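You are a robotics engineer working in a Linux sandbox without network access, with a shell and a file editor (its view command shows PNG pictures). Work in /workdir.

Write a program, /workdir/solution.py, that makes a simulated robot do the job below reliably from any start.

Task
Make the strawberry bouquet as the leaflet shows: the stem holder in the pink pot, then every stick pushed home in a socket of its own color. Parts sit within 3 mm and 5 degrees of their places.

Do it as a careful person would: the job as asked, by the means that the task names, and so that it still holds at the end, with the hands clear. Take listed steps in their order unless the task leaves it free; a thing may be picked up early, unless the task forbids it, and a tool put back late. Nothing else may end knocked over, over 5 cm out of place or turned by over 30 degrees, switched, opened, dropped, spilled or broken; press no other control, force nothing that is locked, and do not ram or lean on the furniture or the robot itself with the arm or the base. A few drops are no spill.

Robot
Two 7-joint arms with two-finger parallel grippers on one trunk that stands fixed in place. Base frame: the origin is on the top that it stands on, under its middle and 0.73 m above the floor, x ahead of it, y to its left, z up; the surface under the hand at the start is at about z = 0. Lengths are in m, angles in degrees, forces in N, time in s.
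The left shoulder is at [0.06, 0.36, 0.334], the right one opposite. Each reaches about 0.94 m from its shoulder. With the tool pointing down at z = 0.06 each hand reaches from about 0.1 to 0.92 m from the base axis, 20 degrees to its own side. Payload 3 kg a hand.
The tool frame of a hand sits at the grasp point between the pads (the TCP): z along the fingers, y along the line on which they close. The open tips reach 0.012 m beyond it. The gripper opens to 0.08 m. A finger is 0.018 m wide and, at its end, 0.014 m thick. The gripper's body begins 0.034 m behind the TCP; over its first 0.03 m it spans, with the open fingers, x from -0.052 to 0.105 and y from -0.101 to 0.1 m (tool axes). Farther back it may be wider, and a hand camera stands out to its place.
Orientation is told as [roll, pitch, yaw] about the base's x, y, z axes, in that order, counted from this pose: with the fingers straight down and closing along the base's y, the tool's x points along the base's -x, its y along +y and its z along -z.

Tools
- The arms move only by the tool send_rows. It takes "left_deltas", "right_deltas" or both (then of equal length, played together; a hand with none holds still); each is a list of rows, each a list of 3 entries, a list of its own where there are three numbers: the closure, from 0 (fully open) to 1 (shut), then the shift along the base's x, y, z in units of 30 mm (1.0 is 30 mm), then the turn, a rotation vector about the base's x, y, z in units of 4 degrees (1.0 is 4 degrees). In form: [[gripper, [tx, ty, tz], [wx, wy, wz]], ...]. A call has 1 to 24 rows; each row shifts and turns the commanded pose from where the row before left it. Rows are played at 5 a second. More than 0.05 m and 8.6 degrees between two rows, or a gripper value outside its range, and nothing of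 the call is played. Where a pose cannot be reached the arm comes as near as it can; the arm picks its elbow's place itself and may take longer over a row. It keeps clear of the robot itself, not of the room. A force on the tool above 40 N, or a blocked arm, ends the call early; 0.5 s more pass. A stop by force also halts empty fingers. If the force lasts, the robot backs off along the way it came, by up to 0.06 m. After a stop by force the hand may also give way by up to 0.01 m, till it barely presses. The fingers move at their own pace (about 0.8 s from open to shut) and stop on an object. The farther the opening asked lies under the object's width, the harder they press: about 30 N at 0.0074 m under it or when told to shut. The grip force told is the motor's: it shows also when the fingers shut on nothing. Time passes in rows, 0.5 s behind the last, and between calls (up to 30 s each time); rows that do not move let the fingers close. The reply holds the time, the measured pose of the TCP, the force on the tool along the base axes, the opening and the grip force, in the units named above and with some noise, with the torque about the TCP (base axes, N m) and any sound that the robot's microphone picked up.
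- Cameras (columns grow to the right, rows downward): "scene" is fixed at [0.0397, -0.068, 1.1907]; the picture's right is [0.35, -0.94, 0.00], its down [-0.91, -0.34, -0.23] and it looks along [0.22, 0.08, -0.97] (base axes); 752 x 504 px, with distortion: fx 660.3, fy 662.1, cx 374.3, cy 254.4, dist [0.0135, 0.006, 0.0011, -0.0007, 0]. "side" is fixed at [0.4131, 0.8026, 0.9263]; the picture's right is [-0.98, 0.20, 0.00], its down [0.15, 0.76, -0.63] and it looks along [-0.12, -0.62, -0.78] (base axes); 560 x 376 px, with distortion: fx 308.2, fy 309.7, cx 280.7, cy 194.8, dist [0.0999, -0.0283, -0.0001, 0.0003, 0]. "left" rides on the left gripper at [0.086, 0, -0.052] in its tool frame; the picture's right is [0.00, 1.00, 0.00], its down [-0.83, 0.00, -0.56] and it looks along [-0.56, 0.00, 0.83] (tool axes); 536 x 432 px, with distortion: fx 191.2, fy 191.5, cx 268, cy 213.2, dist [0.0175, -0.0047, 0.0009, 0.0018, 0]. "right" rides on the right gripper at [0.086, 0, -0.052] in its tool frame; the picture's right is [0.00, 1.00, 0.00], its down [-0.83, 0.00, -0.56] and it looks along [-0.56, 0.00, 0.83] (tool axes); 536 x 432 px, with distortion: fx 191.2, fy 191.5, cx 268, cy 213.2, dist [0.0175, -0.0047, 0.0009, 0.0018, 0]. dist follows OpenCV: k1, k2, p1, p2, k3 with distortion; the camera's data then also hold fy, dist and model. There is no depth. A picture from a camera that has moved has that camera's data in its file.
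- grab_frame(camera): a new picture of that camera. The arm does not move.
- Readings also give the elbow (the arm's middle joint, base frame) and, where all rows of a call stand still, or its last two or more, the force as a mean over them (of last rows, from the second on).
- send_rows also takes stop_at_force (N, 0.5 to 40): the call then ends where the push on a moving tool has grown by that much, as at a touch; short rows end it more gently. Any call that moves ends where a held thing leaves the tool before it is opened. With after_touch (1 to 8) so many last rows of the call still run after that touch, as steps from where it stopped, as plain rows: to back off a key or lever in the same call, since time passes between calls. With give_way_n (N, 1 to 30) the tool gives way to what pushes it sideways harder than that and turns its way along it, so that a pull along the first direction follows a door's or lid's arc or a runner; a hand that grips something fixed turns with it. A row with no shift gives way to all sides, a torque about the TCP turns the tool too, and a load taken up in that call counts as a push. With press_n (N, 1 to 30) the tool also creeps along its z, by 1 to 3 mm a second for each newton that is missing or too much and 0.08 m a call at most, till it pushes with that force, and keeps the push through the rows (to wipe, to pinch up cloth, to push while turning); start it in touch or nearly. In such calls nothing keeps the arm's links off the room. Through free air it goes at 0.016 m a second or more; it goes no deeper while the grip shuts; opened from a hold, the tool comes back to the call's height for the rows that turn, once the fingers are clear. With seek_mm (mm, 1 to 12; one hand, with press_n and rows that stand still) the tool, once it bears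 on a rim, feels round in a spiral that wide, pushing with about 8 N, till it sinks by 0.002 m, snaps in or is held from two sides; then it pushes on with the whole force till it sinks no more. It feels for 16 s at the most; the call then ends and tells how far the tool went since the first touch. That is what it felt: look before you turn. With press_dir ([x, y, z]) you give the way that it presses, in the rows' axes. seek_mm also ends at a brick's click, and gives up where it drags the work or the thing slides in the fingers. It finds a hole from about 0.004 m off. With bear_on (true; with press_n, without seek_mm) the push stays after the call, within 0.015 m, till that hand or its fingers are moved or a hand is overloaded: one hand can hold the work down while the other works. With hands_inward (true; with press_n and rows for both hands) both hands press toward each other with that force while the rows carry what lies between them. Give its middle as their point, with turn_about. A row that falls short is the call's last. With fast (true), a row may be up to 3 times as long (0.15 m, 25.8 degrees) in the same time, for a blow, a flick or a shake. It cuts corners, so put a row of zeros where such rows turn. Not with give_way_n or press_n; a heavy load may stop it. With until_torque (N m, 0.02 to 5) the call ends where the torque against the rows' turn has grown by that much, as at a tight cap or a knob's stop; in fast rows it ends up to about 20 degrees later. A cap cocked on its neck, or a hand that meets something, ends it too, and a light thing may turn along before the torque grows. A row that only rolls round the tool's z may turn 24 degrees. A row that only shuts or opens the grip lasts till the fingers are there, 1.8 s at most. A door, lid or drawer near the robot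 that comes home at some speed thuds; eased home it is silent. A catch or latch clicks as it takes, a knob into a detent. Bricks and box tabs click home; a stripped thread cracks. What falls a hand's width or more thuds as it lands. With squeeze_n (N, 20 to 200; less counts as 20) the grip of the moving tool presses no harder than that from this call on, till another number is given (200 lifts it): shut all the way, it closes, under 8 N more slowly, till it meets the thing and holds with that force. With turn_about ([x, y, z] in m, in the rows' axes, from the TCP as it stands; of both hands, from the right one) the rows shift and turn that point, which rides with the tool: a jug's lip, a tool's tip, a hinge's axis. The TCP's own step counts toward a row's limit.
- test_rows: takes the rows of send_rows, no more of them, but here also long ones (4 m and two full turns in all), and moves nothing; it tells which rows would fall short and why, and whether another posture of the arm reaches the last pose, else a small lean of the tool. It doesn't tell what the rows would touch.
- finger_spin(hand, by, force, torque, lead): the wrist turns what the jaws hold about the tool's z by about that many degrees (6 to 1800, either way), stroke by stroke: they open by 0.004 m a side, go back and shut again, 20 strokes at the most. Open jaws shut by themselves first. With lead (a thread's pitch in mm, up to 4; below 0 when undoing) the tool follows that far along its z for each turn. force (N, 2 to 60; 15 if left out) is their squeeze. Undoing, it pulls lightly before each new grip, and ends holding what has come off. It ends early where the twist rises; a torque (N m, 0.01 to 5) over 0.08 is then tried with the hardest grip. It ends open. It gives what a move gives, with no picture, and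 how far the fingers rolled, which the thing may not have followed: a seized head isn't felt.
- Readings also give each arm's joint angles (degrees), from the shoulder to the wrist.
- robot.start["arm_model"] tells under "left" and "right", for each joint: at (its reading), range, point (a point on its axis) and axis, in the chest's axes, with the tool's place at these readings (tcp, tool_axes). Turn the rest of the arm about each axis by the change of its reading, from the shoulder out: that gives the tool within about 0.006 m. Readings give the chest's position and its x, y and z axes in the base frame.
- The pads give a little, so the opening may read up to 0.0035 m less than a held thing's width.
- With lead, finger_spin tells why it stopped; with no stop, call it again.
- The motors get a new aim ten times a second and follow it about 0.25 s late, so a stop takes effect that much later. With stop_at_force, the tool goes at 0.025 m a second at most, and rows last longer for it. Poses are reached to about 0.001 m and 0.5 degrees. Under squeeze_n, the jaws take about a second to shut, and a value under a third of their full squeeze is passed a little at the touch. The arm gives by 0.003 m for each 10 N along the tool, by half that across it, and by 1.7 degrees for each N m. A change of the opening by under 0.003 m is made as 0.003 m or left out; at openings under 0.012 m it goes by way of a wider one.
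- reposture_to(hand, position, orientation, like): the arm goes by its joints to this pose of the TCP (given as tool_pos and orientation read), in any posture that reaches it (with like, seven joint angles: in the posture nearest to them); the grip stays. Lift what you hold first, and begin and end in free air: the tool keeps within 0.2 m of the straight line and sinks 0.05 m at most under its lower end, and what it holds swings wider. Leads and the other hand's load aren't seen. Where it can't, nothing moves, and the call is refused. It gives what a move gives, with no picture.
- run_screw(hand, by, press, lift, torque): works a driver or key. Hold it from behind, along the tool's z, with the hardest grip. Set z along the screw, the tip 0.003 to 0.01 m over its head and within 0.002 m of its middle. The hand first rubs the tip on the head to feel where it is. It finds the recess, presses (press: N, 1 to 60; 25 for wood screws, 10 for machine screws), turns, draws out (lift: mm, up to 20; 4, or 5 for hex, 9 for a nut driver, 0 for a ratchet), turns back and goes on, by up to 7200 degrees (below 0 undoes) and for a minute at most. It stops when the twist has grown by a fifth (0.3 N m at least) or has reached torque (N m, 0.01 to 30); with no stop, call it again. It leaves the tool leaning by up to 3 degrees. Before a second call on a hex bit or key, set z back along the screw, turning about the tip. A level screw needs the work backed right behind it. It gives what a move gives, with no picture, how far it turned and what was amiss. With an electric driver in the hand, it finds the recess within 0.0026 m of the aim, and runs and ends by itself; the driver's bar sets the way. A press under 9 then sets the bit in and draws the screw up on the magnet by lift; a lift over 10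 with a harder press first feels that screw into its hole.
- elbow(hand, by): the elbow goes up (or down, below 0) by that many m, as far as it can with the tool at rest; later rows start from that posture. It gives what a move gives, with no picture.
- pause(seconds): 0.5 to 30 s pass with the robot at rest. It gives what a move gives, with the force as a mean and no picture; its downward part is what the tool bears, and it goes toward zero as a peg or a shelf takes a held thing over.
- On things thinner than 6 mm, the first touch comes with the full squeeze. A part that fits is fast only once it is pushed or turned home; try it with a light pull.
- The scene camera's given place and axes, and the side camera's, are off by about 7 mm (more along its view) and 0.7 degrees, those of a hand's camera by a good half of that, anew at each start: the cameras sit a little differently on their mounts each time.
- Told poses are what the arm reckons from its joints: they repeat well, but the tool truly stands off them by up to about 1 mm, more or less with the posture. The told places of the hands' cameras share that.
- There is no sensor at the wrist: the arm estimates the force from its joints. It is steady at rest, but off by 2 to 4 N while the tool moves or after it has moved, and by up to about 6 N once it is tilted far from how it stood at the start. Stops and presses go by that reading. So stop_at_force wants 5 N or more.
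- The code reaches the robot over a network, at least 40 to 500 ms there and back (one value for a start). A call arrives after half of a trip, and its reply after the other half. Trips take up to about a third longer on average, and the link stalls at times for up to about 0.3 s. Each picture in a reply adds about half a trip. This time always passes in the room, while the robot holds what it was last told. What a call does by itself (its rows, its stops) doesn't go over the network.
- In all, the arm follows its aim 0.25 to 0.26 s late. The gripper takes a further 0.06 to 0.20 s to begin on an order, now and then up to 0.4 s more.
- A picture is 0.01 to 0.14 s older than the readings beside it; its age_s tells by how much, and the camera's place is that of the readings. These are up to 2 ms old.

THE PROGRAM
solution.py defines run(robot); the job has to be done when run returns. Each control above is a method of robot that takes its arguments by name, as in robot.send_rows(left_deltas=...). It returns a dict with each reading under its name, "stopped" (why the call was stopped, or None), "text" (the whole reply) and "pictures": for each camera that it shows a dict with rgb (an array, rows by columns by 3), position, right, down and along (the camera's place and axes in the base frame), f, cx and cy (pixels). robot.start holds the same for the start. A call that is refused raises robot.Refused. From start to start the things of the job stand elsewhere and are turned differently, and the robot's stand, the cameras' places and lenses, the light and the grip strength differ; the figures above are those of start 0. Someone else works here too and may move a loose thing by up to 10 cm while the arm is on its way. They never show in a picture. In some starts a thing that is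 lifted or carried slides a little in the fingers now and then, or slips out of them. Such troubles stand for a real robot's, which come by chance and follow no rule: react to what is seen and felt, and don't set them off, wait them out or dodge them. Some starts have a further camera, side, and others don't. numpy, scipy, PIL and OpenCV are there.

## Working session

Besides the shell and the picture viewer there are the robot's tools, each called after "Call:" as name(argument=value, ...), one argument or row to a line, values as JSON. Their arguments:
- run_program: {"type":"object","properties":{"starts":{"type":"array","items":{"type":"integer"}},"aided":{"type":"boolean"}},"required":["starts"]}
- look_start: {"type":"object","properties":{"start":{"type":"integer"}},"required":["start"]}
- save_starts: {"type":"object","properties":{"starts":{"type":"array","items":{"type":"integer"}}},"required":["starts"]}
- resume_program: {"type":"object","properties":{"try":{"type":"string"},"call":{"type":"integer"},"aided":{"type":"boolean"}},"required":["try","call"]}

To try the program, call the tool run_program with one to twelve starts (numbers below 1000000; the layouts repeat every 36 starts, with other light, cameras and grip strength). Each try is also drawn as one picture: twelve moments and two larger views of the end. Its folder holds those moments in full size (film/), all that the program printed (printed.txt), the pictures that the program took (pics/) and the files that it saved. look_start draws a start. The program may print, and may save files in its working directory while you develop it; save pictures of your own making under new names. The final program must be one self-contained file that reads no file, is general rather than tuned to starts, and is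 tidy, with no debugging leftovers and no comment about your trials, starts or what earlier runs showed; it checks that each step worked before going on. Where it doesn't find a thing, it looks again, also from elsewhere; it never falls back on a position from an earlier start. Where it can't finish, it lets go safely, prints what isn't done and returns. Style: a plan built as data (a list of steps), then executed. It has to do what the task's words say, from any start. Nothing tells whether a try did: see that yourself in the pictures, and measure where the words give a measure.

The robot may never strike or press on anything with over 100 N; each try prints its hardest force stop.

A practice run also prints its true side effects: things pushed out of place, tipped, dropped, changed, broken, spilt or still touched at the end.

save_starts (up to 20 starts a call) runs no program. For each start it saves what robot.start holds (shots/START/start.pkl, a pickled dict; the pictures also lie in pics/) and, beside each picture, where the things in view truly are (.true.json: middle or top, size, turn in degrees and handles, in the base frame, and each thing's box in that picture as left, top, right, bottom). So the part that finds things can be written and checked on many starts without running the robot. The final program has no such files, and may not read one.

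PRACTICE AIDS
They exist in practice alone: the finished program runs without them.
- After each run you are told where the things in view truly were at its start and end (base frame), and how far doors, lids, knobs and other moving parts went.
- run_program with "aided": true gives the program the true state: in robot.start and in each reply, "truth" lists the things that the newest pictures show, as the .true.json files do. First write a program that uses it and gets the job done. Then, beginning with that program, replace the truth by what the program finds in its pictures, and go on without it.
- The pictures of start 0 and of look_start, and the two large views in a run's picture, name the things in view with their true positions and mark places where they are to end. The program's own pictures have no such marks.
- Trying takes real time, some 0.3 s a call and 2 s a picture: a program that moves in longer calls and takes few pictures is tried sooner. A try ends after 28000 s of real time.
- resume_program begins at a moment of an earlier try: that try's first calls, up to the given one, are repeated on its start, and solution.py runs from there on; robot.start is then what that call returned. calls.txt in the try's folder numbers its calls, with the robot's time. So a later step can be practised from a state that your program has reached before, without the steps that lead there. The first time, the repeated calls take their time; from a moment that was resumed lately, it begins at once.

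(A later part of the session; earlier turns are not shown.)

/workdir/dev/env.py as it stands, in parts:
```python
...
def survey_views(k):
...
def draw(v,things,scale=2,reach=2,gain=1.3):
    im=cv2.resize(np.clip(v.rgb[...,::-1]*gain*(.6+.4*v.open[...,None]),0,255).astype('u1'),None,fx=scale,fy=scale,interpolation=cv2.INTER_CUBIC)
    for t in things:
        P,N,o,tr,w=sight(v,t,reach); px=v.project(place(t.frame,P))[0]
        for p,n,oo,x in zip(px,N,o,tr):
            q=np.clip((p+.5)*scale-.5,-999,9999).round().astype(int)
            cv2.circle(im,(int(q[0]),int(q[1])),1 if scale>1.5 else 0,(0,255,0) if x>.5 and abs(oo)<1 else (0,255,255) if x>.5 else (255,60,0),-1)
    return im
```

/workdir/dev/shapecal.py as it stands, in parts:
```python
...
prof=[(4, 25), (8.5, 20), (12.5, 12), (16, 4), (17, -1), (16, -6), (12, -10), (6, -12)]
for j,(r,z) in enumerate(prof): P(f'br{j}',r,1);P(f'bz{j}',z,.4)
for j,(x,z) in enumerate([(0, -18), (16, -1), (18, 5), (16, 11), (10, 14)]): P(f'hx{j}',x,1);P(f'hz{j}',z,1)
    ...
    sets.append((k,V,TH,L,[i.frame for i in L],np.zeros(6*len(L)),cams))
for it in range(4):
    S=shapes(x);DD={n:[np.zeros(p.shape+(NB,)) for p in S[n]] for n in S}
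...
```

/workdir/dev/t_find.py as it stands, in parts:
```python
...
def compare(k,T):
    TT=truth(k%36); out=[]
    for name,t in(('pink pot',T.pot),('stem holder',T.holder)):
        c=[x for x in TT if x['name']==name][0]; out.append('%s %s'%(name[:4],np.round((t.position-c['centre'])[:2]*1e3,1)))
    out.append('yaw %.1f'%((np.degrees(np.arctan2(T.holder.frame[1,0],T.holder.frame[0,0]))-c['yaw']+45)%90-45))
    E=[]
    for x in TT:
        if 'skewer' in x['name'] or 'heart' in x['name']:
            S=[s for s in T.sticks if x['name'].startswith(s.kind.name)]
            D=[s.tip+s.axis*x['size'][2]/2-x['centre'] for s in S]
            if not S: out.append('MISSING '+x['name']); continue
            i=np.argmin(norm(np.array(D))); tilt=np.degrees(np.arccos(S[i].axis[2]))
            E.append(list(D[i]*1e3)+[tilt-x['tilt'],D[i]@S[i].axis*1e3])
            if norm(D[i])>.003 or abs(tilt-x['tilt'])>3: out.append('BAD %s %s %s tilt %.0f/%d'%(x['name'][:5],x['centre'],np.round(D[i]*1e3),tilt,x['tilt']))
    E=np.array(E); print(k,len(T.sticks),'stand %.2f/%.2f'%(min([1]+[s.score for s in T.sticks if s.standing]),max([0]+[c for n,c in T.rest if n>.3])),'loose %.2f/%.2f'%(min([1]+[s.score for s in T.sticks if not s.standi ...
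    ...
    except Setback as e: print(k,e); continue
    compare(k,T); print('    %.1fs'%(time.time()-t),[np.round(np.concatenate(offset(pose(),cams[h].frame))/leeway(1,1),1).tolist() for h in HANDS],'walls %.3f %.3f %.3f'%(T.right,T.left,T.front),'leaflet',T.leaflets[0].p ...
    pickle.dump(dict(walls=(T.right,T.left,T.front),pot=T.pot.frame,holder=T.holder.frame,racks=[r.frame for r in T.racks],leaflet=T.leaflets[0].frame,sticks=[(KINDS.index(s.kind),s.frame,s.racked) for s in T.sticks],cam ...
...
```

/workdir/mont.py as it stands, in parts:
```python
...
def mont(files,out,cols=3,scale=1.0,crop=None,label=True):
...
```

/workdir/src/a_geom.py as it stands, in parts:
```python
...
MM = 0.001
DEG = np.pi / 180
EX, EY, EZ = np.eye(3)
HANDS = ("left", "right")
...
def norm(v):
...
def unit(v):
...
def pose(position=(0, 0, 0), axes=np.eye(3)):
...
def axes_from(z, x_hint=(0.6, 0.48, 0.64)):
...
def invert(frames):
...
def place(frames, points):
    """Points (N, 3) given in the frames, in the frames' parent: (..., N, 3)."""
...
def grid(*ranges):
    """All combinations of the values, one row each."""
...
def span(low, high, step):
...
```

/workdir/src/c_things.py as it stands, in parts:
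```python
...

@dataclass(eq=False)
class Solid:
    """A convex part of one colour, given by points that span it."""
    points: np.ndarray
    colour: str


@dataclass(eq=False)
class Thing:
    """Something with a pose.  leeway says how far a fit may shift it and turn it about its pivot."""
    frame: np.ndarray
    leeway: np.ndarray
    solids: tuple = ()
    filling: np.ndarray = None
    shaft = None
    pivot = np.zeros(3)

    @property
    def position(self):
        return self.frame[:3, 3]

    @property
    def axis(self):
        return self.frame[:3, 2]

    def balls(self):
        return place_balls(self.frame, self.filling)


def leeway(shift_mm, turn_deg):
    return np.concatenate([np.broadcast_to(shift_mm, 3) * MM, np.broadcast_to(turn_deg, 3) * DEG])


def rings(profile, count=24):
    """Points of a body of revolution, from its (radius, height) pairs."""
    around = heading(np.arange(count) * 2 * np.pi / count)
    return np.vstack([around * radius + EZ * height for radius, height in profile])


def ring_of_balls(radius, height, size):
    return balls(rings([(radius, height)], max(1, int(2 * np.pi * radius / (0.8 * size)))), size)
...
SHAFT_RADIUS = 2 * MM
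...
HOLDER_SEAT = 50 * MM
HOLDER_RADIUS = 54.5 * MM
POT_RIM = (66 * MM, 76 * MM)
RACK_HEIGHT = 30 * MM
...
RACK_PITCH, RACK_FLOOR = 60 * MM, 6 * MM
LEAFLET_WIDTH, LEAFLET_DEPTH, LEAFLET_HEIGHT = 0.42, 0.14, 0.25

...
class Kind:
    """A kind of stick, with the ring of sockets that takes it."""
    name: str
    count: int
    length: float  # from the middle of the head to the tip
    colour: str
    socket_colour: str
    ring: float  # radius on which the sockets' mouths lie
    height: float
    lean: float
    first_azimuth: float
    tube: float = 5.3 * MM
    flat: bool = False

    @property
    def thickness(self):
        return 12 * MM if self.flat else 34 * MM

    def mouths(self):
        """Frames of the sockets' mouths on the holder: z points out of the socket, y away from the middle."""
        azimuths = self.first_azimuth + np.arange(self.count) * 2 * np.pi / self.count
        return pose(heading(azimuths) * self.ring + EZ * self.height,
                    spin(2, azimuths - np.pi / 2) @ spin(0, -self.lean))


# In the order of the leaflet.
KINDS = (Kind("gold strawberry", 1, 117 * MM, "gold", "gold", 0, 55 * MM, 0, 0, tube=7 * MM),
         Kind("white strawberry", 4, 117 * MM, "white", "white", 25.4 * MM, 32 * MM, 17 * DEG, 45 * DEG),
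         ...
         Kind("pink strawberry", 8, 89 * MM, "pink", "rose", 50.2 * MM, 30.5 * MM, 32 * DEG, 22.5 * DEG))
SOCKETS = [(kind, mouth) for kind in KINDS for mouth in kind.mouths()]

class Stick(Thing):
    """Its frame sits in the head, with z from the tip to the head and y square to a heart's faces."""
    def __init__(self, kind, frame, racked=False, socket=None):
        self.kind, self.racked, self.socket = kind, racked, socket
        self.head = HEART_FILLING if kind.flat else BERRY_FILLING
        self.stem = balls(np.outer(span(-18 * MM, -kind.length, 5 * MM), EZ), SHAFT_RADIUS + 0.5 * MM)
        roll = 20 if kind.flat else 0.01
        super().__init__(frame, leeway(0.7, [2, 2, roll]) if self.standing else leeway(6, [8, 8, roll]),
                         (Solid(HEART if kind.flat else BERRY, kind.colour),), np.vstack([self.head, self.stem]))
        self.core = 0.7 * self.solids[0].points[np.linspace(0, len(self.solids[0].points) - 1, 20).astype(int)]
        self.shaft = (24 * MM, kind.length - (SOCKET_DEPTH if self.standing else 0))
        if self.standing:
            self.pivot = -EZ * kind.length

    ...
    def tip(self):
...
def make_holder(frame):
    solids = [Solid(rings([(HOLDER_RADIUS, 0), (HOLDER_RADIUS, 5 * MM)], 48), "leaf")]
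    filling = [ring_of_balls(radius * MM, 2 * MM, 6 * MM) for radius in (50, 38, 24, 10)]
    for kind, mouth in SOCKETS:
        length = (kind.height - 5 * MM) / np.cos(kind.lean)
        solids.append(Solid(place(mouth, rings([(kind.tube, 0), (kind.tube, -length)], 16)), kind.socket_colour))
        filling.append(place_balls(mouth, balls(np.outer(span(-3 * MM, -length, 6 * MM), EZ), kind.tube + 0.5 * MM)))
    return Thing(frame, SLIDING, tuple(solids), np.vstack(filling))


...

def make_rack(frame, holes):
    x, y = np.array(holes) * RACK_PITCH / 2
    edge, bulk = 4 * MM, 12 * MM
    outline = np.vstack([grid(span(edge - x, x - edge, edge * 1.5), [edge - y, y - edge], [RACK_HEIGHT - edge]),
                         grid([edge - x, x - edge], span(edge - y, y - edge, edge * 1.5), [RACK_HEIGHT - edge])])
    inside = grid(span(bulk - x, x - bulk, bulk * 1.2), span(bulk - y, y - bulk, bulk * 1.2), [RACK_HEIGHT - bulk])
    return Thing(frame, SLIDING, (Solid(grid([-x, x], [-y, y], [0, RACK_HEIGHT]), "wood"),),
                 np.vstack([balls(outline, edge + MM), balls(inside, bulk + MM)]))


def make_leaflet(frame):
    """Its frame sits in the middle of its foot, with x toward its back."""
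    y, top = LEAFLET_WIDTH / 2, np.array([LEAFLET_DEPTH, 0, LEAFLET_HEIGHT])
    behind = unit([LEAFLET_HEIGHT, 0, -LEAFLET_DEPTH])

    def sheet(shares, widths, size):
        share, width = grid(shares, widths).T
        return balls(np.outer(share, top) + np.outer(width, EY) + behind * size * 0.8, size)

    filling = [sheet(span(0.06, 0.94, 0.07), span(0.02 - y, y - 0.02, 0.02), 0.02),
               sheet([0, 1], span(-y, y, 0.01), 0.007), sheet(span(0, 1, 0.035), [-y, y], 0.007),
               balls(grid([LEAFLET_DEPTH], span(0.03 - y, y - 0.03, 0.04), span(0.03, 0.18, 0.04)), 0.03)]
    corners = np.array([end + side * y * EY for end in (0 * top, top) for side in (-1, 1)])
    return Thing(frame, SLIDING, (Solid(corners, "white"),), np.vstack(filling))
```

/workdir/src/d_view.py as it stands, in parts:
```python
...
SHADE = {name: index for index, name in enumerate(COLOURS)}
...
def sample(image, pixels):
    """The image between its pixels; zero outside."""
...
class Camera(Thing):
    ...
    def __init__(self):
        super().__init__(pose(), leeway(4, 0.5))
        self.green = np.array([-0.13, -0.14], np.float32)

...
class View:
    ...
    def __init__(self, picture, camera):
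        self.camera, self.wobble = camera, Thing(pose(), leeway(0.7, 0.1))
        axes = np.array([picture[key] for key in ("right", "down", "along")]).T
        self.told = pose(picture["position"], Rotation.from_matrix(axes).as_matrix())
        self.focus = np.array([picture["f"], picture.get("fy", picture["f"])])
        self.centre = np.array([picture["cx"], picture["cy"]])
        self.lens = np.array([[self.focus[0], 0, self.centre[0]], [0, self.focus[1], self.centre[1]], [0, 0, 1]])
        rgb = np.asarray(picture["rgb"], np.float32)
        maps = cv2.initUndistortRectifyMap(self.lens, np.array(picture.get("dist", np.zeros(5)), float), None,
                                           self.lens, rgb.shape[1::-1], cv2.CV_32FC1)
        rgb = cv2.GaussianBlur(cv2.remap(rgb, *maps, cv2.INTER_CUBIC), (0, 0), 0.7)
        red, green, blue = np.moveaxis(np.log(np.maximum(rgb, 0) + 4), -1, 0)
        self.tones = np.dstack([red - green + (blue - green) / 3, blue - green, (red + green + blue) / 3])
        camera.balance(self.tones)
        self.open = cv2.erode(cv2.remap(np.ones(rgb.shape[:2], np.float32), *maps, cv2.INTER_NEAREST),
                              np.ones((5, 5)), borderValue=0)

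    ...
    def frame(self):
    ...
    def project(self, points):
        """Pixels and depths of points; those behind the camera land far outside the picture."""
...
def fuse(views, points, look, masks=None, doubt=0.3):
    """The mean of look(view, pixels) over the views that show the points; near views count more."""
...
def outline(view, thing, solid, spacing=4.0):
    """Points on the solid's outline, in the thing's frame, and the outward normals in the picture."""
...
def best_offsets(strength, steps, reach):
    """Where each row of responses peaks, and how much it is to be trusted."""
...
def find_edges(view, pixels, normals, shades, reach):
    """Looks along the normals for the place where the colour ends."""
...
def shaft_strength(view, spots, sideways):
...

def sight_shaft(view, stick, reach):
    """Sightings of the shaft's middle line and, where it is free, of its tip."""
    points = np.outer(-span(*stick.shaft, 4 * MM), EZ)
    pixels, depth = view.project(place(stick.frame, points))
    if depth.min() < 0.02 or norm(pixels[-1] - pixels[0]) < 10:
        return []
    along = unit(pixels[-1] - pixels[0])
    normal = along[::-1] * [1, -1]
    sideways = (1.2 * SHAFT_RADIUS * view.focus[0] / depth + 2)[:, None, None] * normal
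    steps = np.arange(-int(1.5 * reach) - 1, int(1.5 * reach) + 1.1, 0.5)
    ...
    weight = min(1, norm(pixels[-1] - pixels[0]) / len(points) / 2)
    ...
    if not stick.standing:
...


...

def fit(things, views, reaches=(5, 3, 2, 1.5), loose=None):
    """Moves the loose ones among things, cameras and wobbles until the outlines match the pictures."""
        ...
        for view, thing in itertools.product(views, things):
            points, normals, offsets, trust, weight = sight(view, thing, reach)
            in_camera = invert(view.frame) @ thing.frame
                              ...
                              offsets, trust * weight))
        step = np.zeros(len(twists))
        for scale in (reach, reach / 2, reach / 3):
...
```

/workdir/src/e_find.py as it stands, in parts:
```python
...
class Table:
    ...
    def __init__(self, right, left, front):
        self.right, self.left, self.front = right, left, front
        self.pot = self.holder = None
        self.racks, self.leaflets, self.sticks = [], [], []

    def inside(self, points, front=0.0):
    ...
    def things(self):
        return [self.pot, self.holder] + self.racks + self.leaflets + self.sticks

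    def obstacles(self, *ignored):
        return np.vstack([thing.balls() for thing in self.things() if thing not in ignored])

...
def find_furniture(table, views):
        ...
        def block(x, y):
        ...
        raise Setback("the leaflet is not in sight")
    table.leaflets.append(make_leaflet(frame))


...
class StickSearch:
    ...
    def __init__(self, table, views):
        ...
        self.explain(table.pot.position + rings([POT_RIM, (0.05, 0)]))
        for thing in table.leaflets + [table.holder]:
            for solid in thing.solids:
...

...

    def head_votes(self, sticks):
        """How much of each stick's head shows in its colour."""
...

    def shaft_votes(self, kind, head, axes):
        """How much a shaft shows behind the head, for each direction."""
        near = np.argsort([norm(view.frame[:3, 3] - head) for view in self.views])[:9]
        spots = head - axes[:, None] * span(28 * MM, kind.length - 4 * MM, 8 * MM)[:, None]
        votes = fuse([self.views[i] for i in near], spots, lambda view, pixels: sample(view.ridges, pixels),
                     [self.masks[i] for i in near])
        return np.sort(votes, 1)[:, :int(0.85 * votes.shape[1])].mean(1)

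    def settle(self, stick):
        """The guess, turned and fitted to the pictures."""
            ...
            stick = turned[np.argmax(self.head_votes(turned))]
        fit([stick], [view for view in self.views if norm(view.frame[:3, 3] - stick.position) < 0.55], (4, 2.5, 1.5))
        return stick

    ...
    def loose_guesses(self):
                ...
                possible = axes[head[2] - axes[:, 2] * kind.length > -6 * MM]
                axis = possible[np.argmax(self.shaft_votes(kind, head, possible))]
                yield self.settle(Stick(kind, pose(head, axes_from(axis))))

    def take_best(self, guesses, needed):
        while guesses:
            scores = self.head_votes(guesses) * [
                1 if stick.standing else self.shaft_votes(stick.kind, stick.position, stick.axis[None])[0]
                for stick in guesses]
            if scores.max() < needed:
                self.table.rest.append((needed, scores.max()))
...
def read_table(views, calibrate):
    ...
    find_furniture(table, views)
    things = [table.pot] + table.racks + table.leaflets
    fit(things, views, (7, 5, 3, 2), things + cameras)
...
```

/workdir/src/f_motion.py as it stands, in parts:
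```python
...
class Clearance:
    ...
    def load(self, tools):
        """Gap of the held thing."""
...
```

```bash
cd /workdir && export OMP_NUM_THREADS=1; sed -i "s/P(f'br{j}',r,1);P(f'bz{j}',z,.4)/P(f'br{j}',r,2);P(f'bz{j}',z,.7)/; s/for it in range(4)/for it in range(9)/" dev/shapecal.py && python3 dev/shapecal.py 0.001 | sed -n 9,10p; cat > /tmp/t.py <<'E'
exec(open('/workdir/dev/env.py').read())
ims=[]
for k in (12,2,5,7,9,0):
    st,V,cams,_=survey_views(k);d=pickle.load(open(f'/workdir/data/T{k}.pkl','rb'))
    for h in HANDS: cams[h].frame=d['cams'][h]
    r,l,f=d['walls']
    X,Y=np.meshgrid(np.arange(f-.1,f-.7,-.001),np.arange(l+.35,l-.1,-.001),indexing='ij');P=np.dstack([X,Y,0*X])
    im=np.clip(fuse(V[:2],P,lambda v,px:sample(v.rgb.astype('f'),px),doubt=.01)[...,::-1]*1.3,0,255).astype('u1')
    im[::50,::3]=im[::3,::50]=(0,255,255);ims.append(im)
mont(ims,'v/a.png',6,.68)
E
python3 /tmp/t.py
```

```text
8 {'pot': 0.16, 'shaft': 0.11, 'holder': 0.43, 'leaf': 0.13, 'r0': 0.28, 'r1': 0.26, 2: 0.29, 3: 0.35, 1: 0.44, 0: 0.69}
r0x=59.91 r0y=119.68 r1x=90.13 r1y=90.36 rh=29.89 pot=66.73 lw=210.96 ld=141.70 lz=4.62 disc=53.51 dz=8.83 ring0=0.00 h0=55.21 lean0=-0.00 tube0=8.43 ring1=25.87 h1=32.63 lean1=16.68 tube1=6.15 ring2=36.41 h2=31.13 lean2=22.04 tube2=4.95 ring3=50.52 h3=30.09 lean3=32.41 tube3=5.54 paz=22.44 br0=3.58 bz0=24.73 br1=8.70 bz1=20.46 br2=13.17 bz2=12.61 br3=16.26 bz3=4.35 br4=17.64 bz4=-2.31 br5=16.63 bz5=-10.42 br6=15.02 bz6=-12.76 br7=7.08 bz7=-16.68 hx0=-0.02 hz0=-16.08 hx1=15.42 hz1=-0.26 hx2=17.57 hz2=5.54 hx3=16.38 hz3=10.32 hx4=12.23 hz4=13.67 hy=5.63 dzg=-0.25 dzw=-0.00 dzp=-0.33 sw=1.01 sp=1.00 sg=0.95 bias_table=0.00 bias_leaf=-0.00 bias_white=-0.00 bias_gold=0.00 bias_wood=-0.00 bias_pink=-0.00 bias_rose=-0.00 bias_red=-0.00
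```

View /workdir/v/a.png

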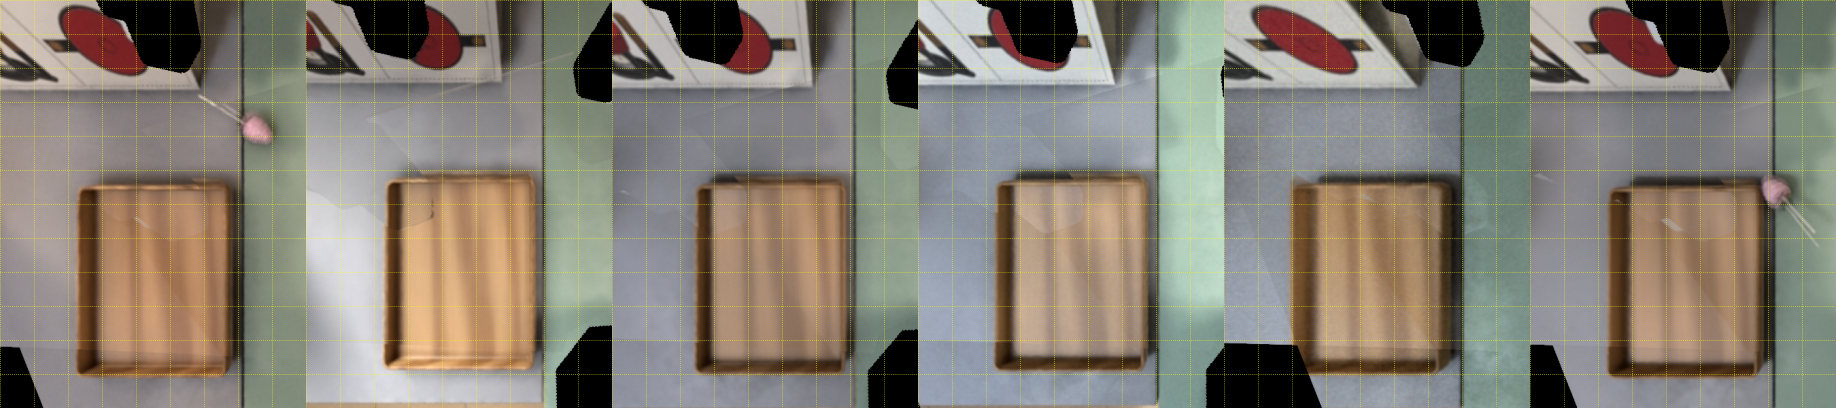

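```bash
cd /workdir && python3 - <<'E'
s=open('src/c_things.py').read()
s=s.replace("HOLDER_RADIUS = 54.5 * MM","HOLDER_RADIUS, HOLDER_TOP = 54 * MM, 8 * MM").replace("POT_RIM = (66 * MM, 76 * MM)","POT_RIM = (66.7 * MM, 76 * MM)")
s=s.replace("LEAFLET_WIDTH, LEAFLET_DEPTH, LEAFLET_HEIGHT = 0.42, 0.14, 0.25","LEAFLET_WIDTH, LEAFLET_FOOT, LEAFLET_TOP = 0.422, np.array([0, 0, 0.0046]), np.array([0.1417, 0, 0.25])")
a=s.index("BERRY = ");b=s.index("@dataclass(eq=False)\nclass Kind")
s=s[:a]+'''BERRY = rings(np.array([(3.6, 27.7), (8.7, 23.5), (13.2, 15.6), (16.3, 7.3), (17.5, 0.5), (16.6, -7.4), (14.8, -10),
                        (7, -13.7)]) * MM)
BERRY_FILLING = np.array([[0, 0, 2, 17], [0, 0, 11, 14.3], [0, 0, 20, 9], [0, 0, -13, 10], [8, 0, -3, 9], [-8, 0, -3, 9],
                          [0, 8, -3, 9], [0, -8, -3, 9]]) * MM
HEART = np.array([[side * x, y, z] for x, z in [(0, -16), (15.4, -0.3), (17.6, 5.5), (16.4, 10.3), (12.2, 13.7)]
                  for side in (-1, 1) for y in (-5.7, 5.7)]) * MM
HEART_FILLING = balls(np.array([[x, 0, z] for x, z in [(-11.5, 7), (-6, 7.5), (0, 5), (6, 7.5), (11.5, 7), (-10, 2),
                                                       (10, 2), (-5, -3), (5, -3), (0, -9)]]) * MM, 7 * MM)


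'''+s[b:]
s=s.replace("tube: float = 5.3 * MM","tube: float  # outer radius of a socket")
a=s.index("KINDS = (");b=s.index("SOCKETS = ")
s=s[:a]+'''KINDS = (Kind("gold strawberry", 1, 114.2 * MM, "gold", "gold", 0, 55 * MM, 0, 0, 8.3 * MM),
         Kind("white strawberry", 4, 114 * MM, "white", "white", 25.8 * MM, 32.5 * MM, 16.7 * DEG, 45 * DEG, 6.1 * MM),
         Kind("chocolate heart", 4, 142 * MM, "red", "red", 36.4 * MM, 31.2 * MM, 22 * DEG, 0, 5 * MM, flat=True),
         Kind("pink strawberry", 8, 85.7 * MM, "pink", "rose", 50.5 * MM, 30.1 * MM, 32.3 * DEG, 22.5 * DEG, 5.5 * MM))
'''+s[b:]
s=s.replace("(HOLDER_RADIUS, 5 * MM)","(HOLDER_RADIUS, HOLDER_TOP)").replace("ring_of_balls(radius * MM, 2 * MM, 6 * MM) for radius in (50, 38, 24, 10)","ring_of_balls(radius * MM, 3.5 * MM, 6 * MM) for radius in (50, 38, 24, 10)").replace("(kind.height - 5 * MM)","(kind.height - HOLDER_TOP)").replace("kind.tube + 0.5 * MM","kind.tube + 0.3 * MM")
s=s.replace("def make_rack(frame, holes):\n    x, y = np.array(holes) * RACK_PITCH / 2","def make_block(frame, size):\n    \"\"\"A wooden rack or tray.\"\"\"\n    x, y = np.array(size) / 2")
s=s.replace("y, top = LEAFLET_WIDTH / 2, np.array([LEAFLET_DEPTH, 0, LEAFLET_HEIGHT])\n    behind = unit([LEAFLET_HEIGHT, 0, -LEAFLET_DEPTH])","y, rise = LEAFLET_WIDTH / 2, LEAFLET_TOP - LEAFLET_FOOT\n    behind = unit(np.cross(EY, rise))")
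s=s.replace("balls(np.outer(share, top) +","balls(LEAFLET_FOOT + np.outer(share, rise) +").replace("grid([LEAFLET_DEPTH], span","grid([LEAFLET_TOP[0]], span").replace("for end in (0 * top, top)","for end in (LEAFLET_FOOT, LEAFLET_TOP)")
s=s.replace("self.shaft = (24 * MM,","self.shaft = ((20 if kind.flat else 25) * MM,")
open('src/c_things.py','w').write(s)

s=open('src/d_view.py').read()
s=s.replace("leeway(4, 0.5)","leeway([3, 3, 6], 0.4)").replace("leeway(0.7, 0.1)","leeway(0.6, 0.08)")
a=s.index("def sight_shaft");b=s.index("def fit(")
s=s[:a]+'''@dataclass
class Sightings:
    """Points of a thing, and how far off along their normals a picture shows them."""
    points: np.ndarray
    normals: np.ndarray
    offsets: np.ndarray
    trust: np.ndarray
    weight: float = 1.0


def sight_outlines(view, thing, reach):
    outlines = [outline(view, thing, solid) for solid in thing.solids]
    points, normals = (np.vstack(part) for part in zip(*outlines))
    shades = np.repeat([SHADE[solid.colour] for solid in thing.solids], [len(part) for part, _ in outlines])
    pixels, _ = view.project(place(thing.frame, points))
    return Sightings(points, normals, *find_edges(view, pixels, normals, shades, reach))


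def sight_shaft(view, stick, reach):
    """Sightings of the shaft's middle line and, where it is free, of its tip."""
    points = np.outer(-span(*stick.shaft, 4 * MM), EZ)
    pixels, depth = view.project(place(stick.frame, points))
    length = norm(pixels[-1] - pixels[0])
    if depth.min() < 0.02 or length < 10:
        return []
    along = (pixels[-1] - pixels[0]) / length
    normal = along[::-1] * [1, -1]
    sideways = (1.2 * SHAFT_RADIUS * view.focus[0] / depth + 2)[:, None, None] * normal
    steps = np.arange(-int(1.5 * reach) - 1, int(1.5 * reach) + 1.1, 0.5)
    offsets, trust = best_offsets(shaft_strength(view, pixels[:, None] + normal * steps[:, None], sideways), steps, reach)
    found = [Sightings(points[:-1], np.tile(normal, (len(points) - 1, 1)), offsets[:-1], trust[:-1],
                       min(3, 1.5 * length / len(points)))]
    if not stick.standing:
        steps = np.arange(-int(3 * reach) - 5, int(3 * reach) + 6.0)
        spots = pixels[-1] + along * steps[:, None] + normal * np.median(offsets[-5:-1])
        line = shaft_strength(view, spots, sideways[-1])
        drop = np.maximum(line[2:-4] - line[4:-2], 0) * np.maximum(1 - 2 * line[6:] / (line[:-6] + 1e-6), 0)
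        drop *= sample(view.open, spots[6:])
        found.append(Sightings(points[-1:], along[None], *best_offsets(1.5 * drop[None], steps[3:-3], 2 * reach), 5))
    return found


def sight(view, thing, reach):
    return [sight_outlines(view, thing, reach)] + (sight_shaft(view, thing, reach) if thing.shaft else [])


def support(thing, views):
    """The shares of its outline, and of its shaft, that the pictures bear out."""
    found, expected = np.zeros(2), np.full(2, 4.0)
    for view in views:
        for part, seen in enumerate(sight(view, thing, 2)[:2]):
            expected[part] += sample(view.open, view.project(place(thing.frame, seen.points))[0]).sum()
            found[part] += seen.trust @ np.exp(-(seen.offsets / (1.6, 0.8)[part]) ** 2)
    return found / expected


def slopes_of(view, thing, seen):
    """How the sighted points move along their normals with a twist of the thing and of the camera."""
    in_camera = invert(view.frame) @ thing.frame
    local = place(in_camera, seen.points)
    pull = seen.normals * view.focus / local[:, 2:]
    pull = np.column_stack([pull, -(pull * local[:, :2]).sum(1) / local[:, 2]])
    own, lens = pull @ in_camera[:3, :3], -np.hstack([pull, np.cross(local, pull)])
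    return {thing: np.hstack([own, np.cross(seen.points - thing.pivot, own)]), view.camera: lens, view.wobble: lens}


'''+s[b:]
a=s.index("            points, normals, offsets, trust, weight = sight(view");b=s.index("        step = np.zeros(len(twists))")
s=s[:a]+'''            for seen in sight(view, thing, reach):
                if seen.trust.sum() > 0.1:
                    slopes = {item: slope for item, slope in slopes_of(view, thing, seen).items() if item in block}
                    terms.append((np.concatenate([block[item] for item in slopes]), np.hstack(list(slopes.values())),
                                  seen.offsets, seen.trust * seen.weight))
'''+s[b:]
open('src/d_view.py','w').write(s)

s=open('src/e_find.py').read()
s=s.replace("make_rack(frame, holes)","make_block(frame, np.array(holes) * RACK_PITCH)")
s=s.replace("""        self.racks, self.leaflets, self.sticks = [], [], []
""","""        self.leaflet, self.racks, self.sticks = None, [], []
        # The next workplace, to the left, has a tray and a leaflet of its own.
        self.next_door = [make_block(pose([front - 0.505, left + 0.125, 0]), (0.29, 0.22)),
                          make_leaflet(pose([front - 0.228, left + 0.265, 0]))]
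""").replace("self.pot = self.holder = None\n        self.leaflet, self.racks, self.sticks = None, [], []","self.pot = self.holder = self.leaflet = None\n        self.racks, self.sticks = [], []")
s=s.replace("return [self.pot, self.holder] + self.racks + self.leaflets + self.sticks","return [self.pot, self.holder, self.leaflet] + self.racks + self.sticks").replace("for thing in self.things() if","for thing in self.things() + self.next_door if")
s=s.replace("table.leaflets.append(make_leaflet(frame))","table.leaflet = make_leaflet(frame)").replace("for thing in table.leaflets + [table.holder]","for thing in (table.leaflet, table.holder)").replace("[table.pot] + table.racks + table.leaflets","[table.pot, table.leaflet] + table.racks")
s=s.replace("""        near = np.argsort([norm(view.frame[:3, 3] - head) for view in self.views])[:9]
""","").replace("""fuse([self.views[i] for i in near], spots, lambda view, pixels: sample(view.ridges, pixels),
                     [self.masks[i] for i in near])""","fuse(self.nearest(head), spots, lambda view, pixels: sample(view.ridges, pixels))")
s=s.replace("""    def head_votes(self""","""    def nearest(self, point):
        return sorted(self.views, key=lambda view: norm(view.frame[:3, 3] - point))[:9]

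    def head_votes(self""")
s=s.replace("[view for view in self.views if norm(view.frame[:3, 3] - stick.position) < 0.55]","self.nearest(stick.position)")
s=s.replace("""                axis = possible[np.argmax(self.shaft_votes(kind, head, possible))]
                yield self.settle(Stick(kind, pose(head, axes_from(axis))))
""","""                votes, tried = self.shaft_votes(kind, head, possible), []
                enough = 0.7 * votes.max()
                while len(tried) < 4 and votes.max() > enough:
                    axis = possible[np.argmax(votes)]
                    votes[possible @ axis > np.cos(12 * DEG)] = 0
                    tried.append(self.settle(Stick(kind, pose(head, axes_from(axis)))))
                yield from tried
""")
s=s.replace("""        while guesses:
            scores = self.head_votes(guesses) * [
                1 if stick.standing else self.shaft_votes(stick.kind, stick.position, stick.axis[None])[0]
                for stick in guesses]
""","""        sharp = {stick: 1 if stick.standing else np.sqrt(support(stick, self.nearest(stick.position)).prod())
                 for stick in guesses}
        while guesses:
            scores = self.head_votes(guesses) * [sharp[stick] for stick in guesses]
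""")
open('src/e_find.py','w').write(s)
s=open('dev/t_find.py').read().replace("T.leaflets[0]","T.leaflet").replace("norm(D[i])>.003 or abs(tilt-x['tilt'])>3","norm(D[i])>.0035 or abs(tilt-x['tilt'])>4")
s=s.replace("print('    %.1fs'","0 and print('    %.1fs'").replace("compare(k,T);","print('%.0fs'%(time.time()-t),end=' ');compare(k,T);")
open('dev/t_find.py','w').write(s)
s=open('dev/env.py').read()
s=s.replace("P,N,o,tr,w=sight(v,t,reach); px","S=sight(v,t,reach);P,N,o,tr=[np.concatenate([getattr(x,a) for x in S]) for a in('points','normals','offsets','trust')]; px")
open('dev/env.py','w').write(s)
E
cat > dev/all_find.sh <<'E'
export OMP_NUM_THREADS=1; cd /workdir; python3 dev/t_find.py 0 1 2 3 4 5 6 > /tmp/a.txt & python3 dev/t_find.py 7 8 9 10 11 12 > /tmp/b.txt; wait; cat /tmp/a.txt /tmp/b.txt
E
sh dev/all_find.sh
```

```text
8s 0 17 stand 0.68/0.00 loose 0.36/0.16 med [ 0.  -0.9  0.6  0.   0.4] sd [0.6 0.5 0.4 0.4 0.7] pink [ 0.1 -0.4] stem [ 0.1 -0.8] yaw 0.2
7s 1 17 stand 0.75/0.00 loose 0.52/0.19 med [ 0.4 -0.6  0.7  0.1  0.4] sd [0.5 0.6 0.5 0.5 0.6] pink [ 0.3 -0.7] stem [ 0.9 -0.6] yaw -0.1
7s 2 17 stand 0.67/0.00 loose 0.20/0.22 med [-0.1  0.8  0.4  0.1 -0.4] sd [ 3.7 13.   3.2  5.4 11.8] pink [0.2 0.6] stem [0.4 0.7] yaw 0.3 BAD pink  [0.389, 0.083, 0.012] [ 14. -50.  13.] tilt 102/81
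7s 3 17 stand 0.74/0.00 loose 0.47/0.19 med [-2.   0.   0.7  0.1  0.7] sd [0.5 0.7 0.5 0.5 0.7] pink [-1.4  0.3] stem [-0.5 -0.1] yaw -0.1
7s 4 17 stand 0.72/0.24 loose 0.28/0.19 med [0.2 1.3 0.3 0.3 0.2] sd [0.5 0.5 0.3 0.4 0.6] pink [0.4 1.4] stem [0.5 1.3] yaw -0.1
7s 5 17 stand 0.65/0.00 loose 0.36/0.16 med [ 0.1  1.1  0.3 -0.   0.3] sd [0.5 0.6 0.5 0.4 0.6] pink [0.  0.4] stem [1.1 1.4] yaw -0.0
6s 6 17 stand 0.69/0.00 loose 0.50/0.17 med [-1.1 -0.3  0.5  0.2  0.4] sd [0.5 0.8 0.4 0.4 0.7] pink [-1.3 -0.6] stem [-0.5 -0. ] yaw -0.1
7s 7 17 stand 0.72/0.23 loose 0.42/0.15 med [-0.1  0.1  0.7  0.2  0.6] sd [0.6 0.6 0.5 0.8 0.8] pink [0.5 0.5] stem [ 0.  -0.3] yaw 0.3
8s 8 17 stand 0.75/0.00 loose 0.40/0.20 med [0.1 1.3 0.5 0.1 0.4] sd [0.5 0.8 0.6 0.5 0.8] pink [1.1 0.9] stem [0.7 0.8] yaw -0.1
8s 9 17 stand 0.79/0.00 loose 0.39/0.17 med [-1.   0.4  0.6  0.5  0.5] sd [0.4 0.6 0.3 0.5 0.5] pink [-0.6 -0.3] stem [-0.4 -0.1] yaw 0.2
7s 10 17 stand 0.77/0.00 loose 0.32/0.17 med [-0.2  1.2  0.6  0.3  0.3] sd [0.4 0.6 0.5 0.6 0.7] pink [0.  0.7] stem [0.3 1.2] yaw -0.1
7s 11 17 stand 0.74/0.21 loose 0.50/0.22 med [ 0.6 -1.1  0.6  0.2  0.4] sd [0.7 0.7 0.4 0.5 0.7] pink [ 1.1 -1. ] stem [ 1.2 -0.6] yaw -0.4
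6s 12 17 stand 0.75/0.00 loose 0.14/0.17 med [-0.1  1.   0.5  0.4  0.5] sd [0.9 2.6 3.5 4.4 1.6] pink [0.5 0.5] stem [0.2 0.3] yaw -0.1 BAD pink  [0.398, 0.159, 0.043] [  3.  11. -13.] tilt 120/137
```

```bash
cd /workdir && ls -la . src dev data && wc -l src/*.py
```

```text
.:
total 96
drwxr-xr-x 10 agent agent 4096 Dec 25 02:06 .
drwxr-xr-x 22 root  root  4096 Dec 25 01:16 ..
-rw-r--r--  1 agent agent 2010 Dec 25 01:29 base_ex.py
drwxr-xr-x  2 agent agent 4096 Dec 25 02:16 data
drwxr-xr-x  2 agent agent 4096 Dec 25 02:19 dev
-rw-r--r--  1 agent agent  956 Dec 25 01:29 ex1.py
-rw-r--r--  1 agent agent 2648 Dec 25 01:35 ex2.py
-rw-r--r--  1 agent agent 1222 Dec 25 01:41 ex3.py
-rw-r--r--  1 agent agent 1122 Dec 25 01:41 ex_common.py
-rw-r--r--  1 agent agent 1389 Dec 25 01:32 fit1.py
-rw-r--r--  1 agent agent 4026 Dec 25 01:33 fit2.py
-rw-r--r--  1 agent agent 2556 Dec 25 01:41 kin.py
-rw-r--r--  1 agent agent 1202 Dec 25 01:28 lib0.py
-rw-r--r--  1 agent agent  982 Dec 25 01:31 mont.py
drwxr-xr-x  2 agent agent 4096 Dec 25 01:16 pics
-rw-r--r--  1 agent agent  843 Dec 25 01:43 rect.py
drwxr-xr-x 23 agent agent 4096 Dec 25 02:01 runs
drwxr-xr-x 38 agent agent 4096 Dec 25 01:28 shots
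-rw-r--r--  1 agent agent 6253 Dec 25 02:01 solution.py
drwxr-xr-x  2 agent agent 4096 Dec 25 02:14 src
drwxr-xr-x  3 agent agent 4096 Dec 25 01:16 start0
drwxr-xr-x  2 agent agent 4096 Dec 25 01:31 v

data:
total 187156
drwxr-xr-x  2 agent agent     4096 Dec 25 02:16 .
drwxr-xr-x 10 agent agent     4096 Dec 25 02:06 ..
-rw-r--r--  1 agent agent 14731291 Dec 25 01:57 0.pkl
-rw-r--r--  1 agent agent 14731362 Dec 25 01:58 1.pkl
-rw-r--r--  1 agent agent 14731352 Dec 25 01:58 10.pkl
-rw-r--r--  1 agent agent 14731316 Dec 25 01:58 11.pkl
-rw-r--r--  1 agent agent 14732410 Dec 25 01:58 12.pkl
-rw-r--r--  1 agent agent 14731333 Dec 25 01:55 2.pkl
-rw-r--r--  1 agent agent 14731416 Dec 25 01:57 3.pkl
-rw-r--r--  1 agent agent 14731369 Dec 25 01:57 4.pkl
-rw-r--r--  1 agent agent 14731295 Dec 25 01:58 5.pkl
-rw-r--r--  1 agent agent 14731433 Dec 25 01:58 6.pkl
-rw-r--r--  1 agent agent 14731399 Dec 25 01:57 7.pkl
-rw-r--r--  1 agent agent 14731440 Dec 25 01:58 8.pkl
-rw-r--r--  1 agent agent 14731295 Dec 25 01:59 9.pkl
-rw-r--r--  1 agent agent     6454 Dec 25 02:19 T0.pkl
-rw-r--r--  1 agent agent     6454 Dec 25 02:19 T1.pkl
-rw-r--r--  1 agent agent     6454 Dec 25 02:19 T10.pkl
-rw-r--r--  1 agent agent     6454 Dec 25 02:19 T11.pkl
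-rw-r--r--  1 agent agent     6454 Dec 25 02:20 T12.pkl
-rw-r--r--  1 agent agent     6454 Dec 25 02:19 T2.pkl
-rw-r--r--  1 agent agent     6454 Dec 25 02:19 T3.pkl
-rw-r--r--  1 agent agent     6454 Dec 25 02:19 T4.pkl
-rw-r--r--  1 agent agent     6454 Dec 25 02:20 T5.pkl
-rw-r--r--  1 agent agent     6454 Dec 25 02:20 T6.pkl
-rw-r--r--  1 agent agent     6454 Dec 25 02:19 T7.pkl
-rw-r--r--  1 agent agent     6454 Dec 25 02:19 T8.pkl
-rw-r--r--  1 agent agent     6454 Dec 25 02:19 T9.pkl

dev:
total 56
drwxr-xr-x  2 agent agent 4096 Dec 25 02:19 .
drwxr-xr-x 10 agent agent 4096 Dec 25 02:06 ..
-rw-r--r--  1 agent agent  173 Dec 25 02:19 all_find.sh
-rw-r--r--  1 agent agent 2324 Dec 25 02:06 col.py
-rw-r--r--  1 agent agent 1113 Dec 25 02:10 col2.py
-rw-r--r--  1 agent agent 1590 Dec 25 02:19 env.py
-rw-r--r--  1 agent agent 1412 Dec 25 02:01 ex4.py
-rw-r--r--  1 agent agent  531 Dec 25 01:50 fake0.py
-rw-r--r--  1 agent agent  907 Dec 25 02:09 heads.py
-rw-r--r--  1 agent agent 5951 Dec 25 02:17 shapecal.py
-rw-r--r--  1 agent agent 2477 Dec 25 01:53 survey0.py
-rw-r--r--  1 agent agent  860 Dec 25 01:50 t_arm.py
-rw-r--r--  1 agent agent 2178 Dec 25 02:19 t_find.py

src:
total 76
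drwxr-xr-x  2 agent agent  4096 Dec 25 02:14 .
drwxr-xr-x 10 agent agent  4096 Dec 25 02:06 ..
-rw-r--r--  1 agent agent  4841 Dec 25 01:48 a_geom.py
-rw-r--r--  1 agent agent  9228 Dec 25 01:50 b_arm.py
-rw-r--r--  1 agent agent  7468 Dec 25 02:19 c_things.py
-rw-r--r--  1 agent agent 13883 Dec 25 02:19 d_view.py
-rw-r--r--  1 agent agent 12266 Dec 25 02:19 e_find.py
-rw-r--r--  1 agent agent 11731 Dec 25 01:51 f_motion.py
  141 src/a_geom.py
  165 src/b_arm.py
  169 src/c_things.py
  267 src/d_view.py
  239 src/e_find.py
  243 src/f_motion.py
 1224 total
```

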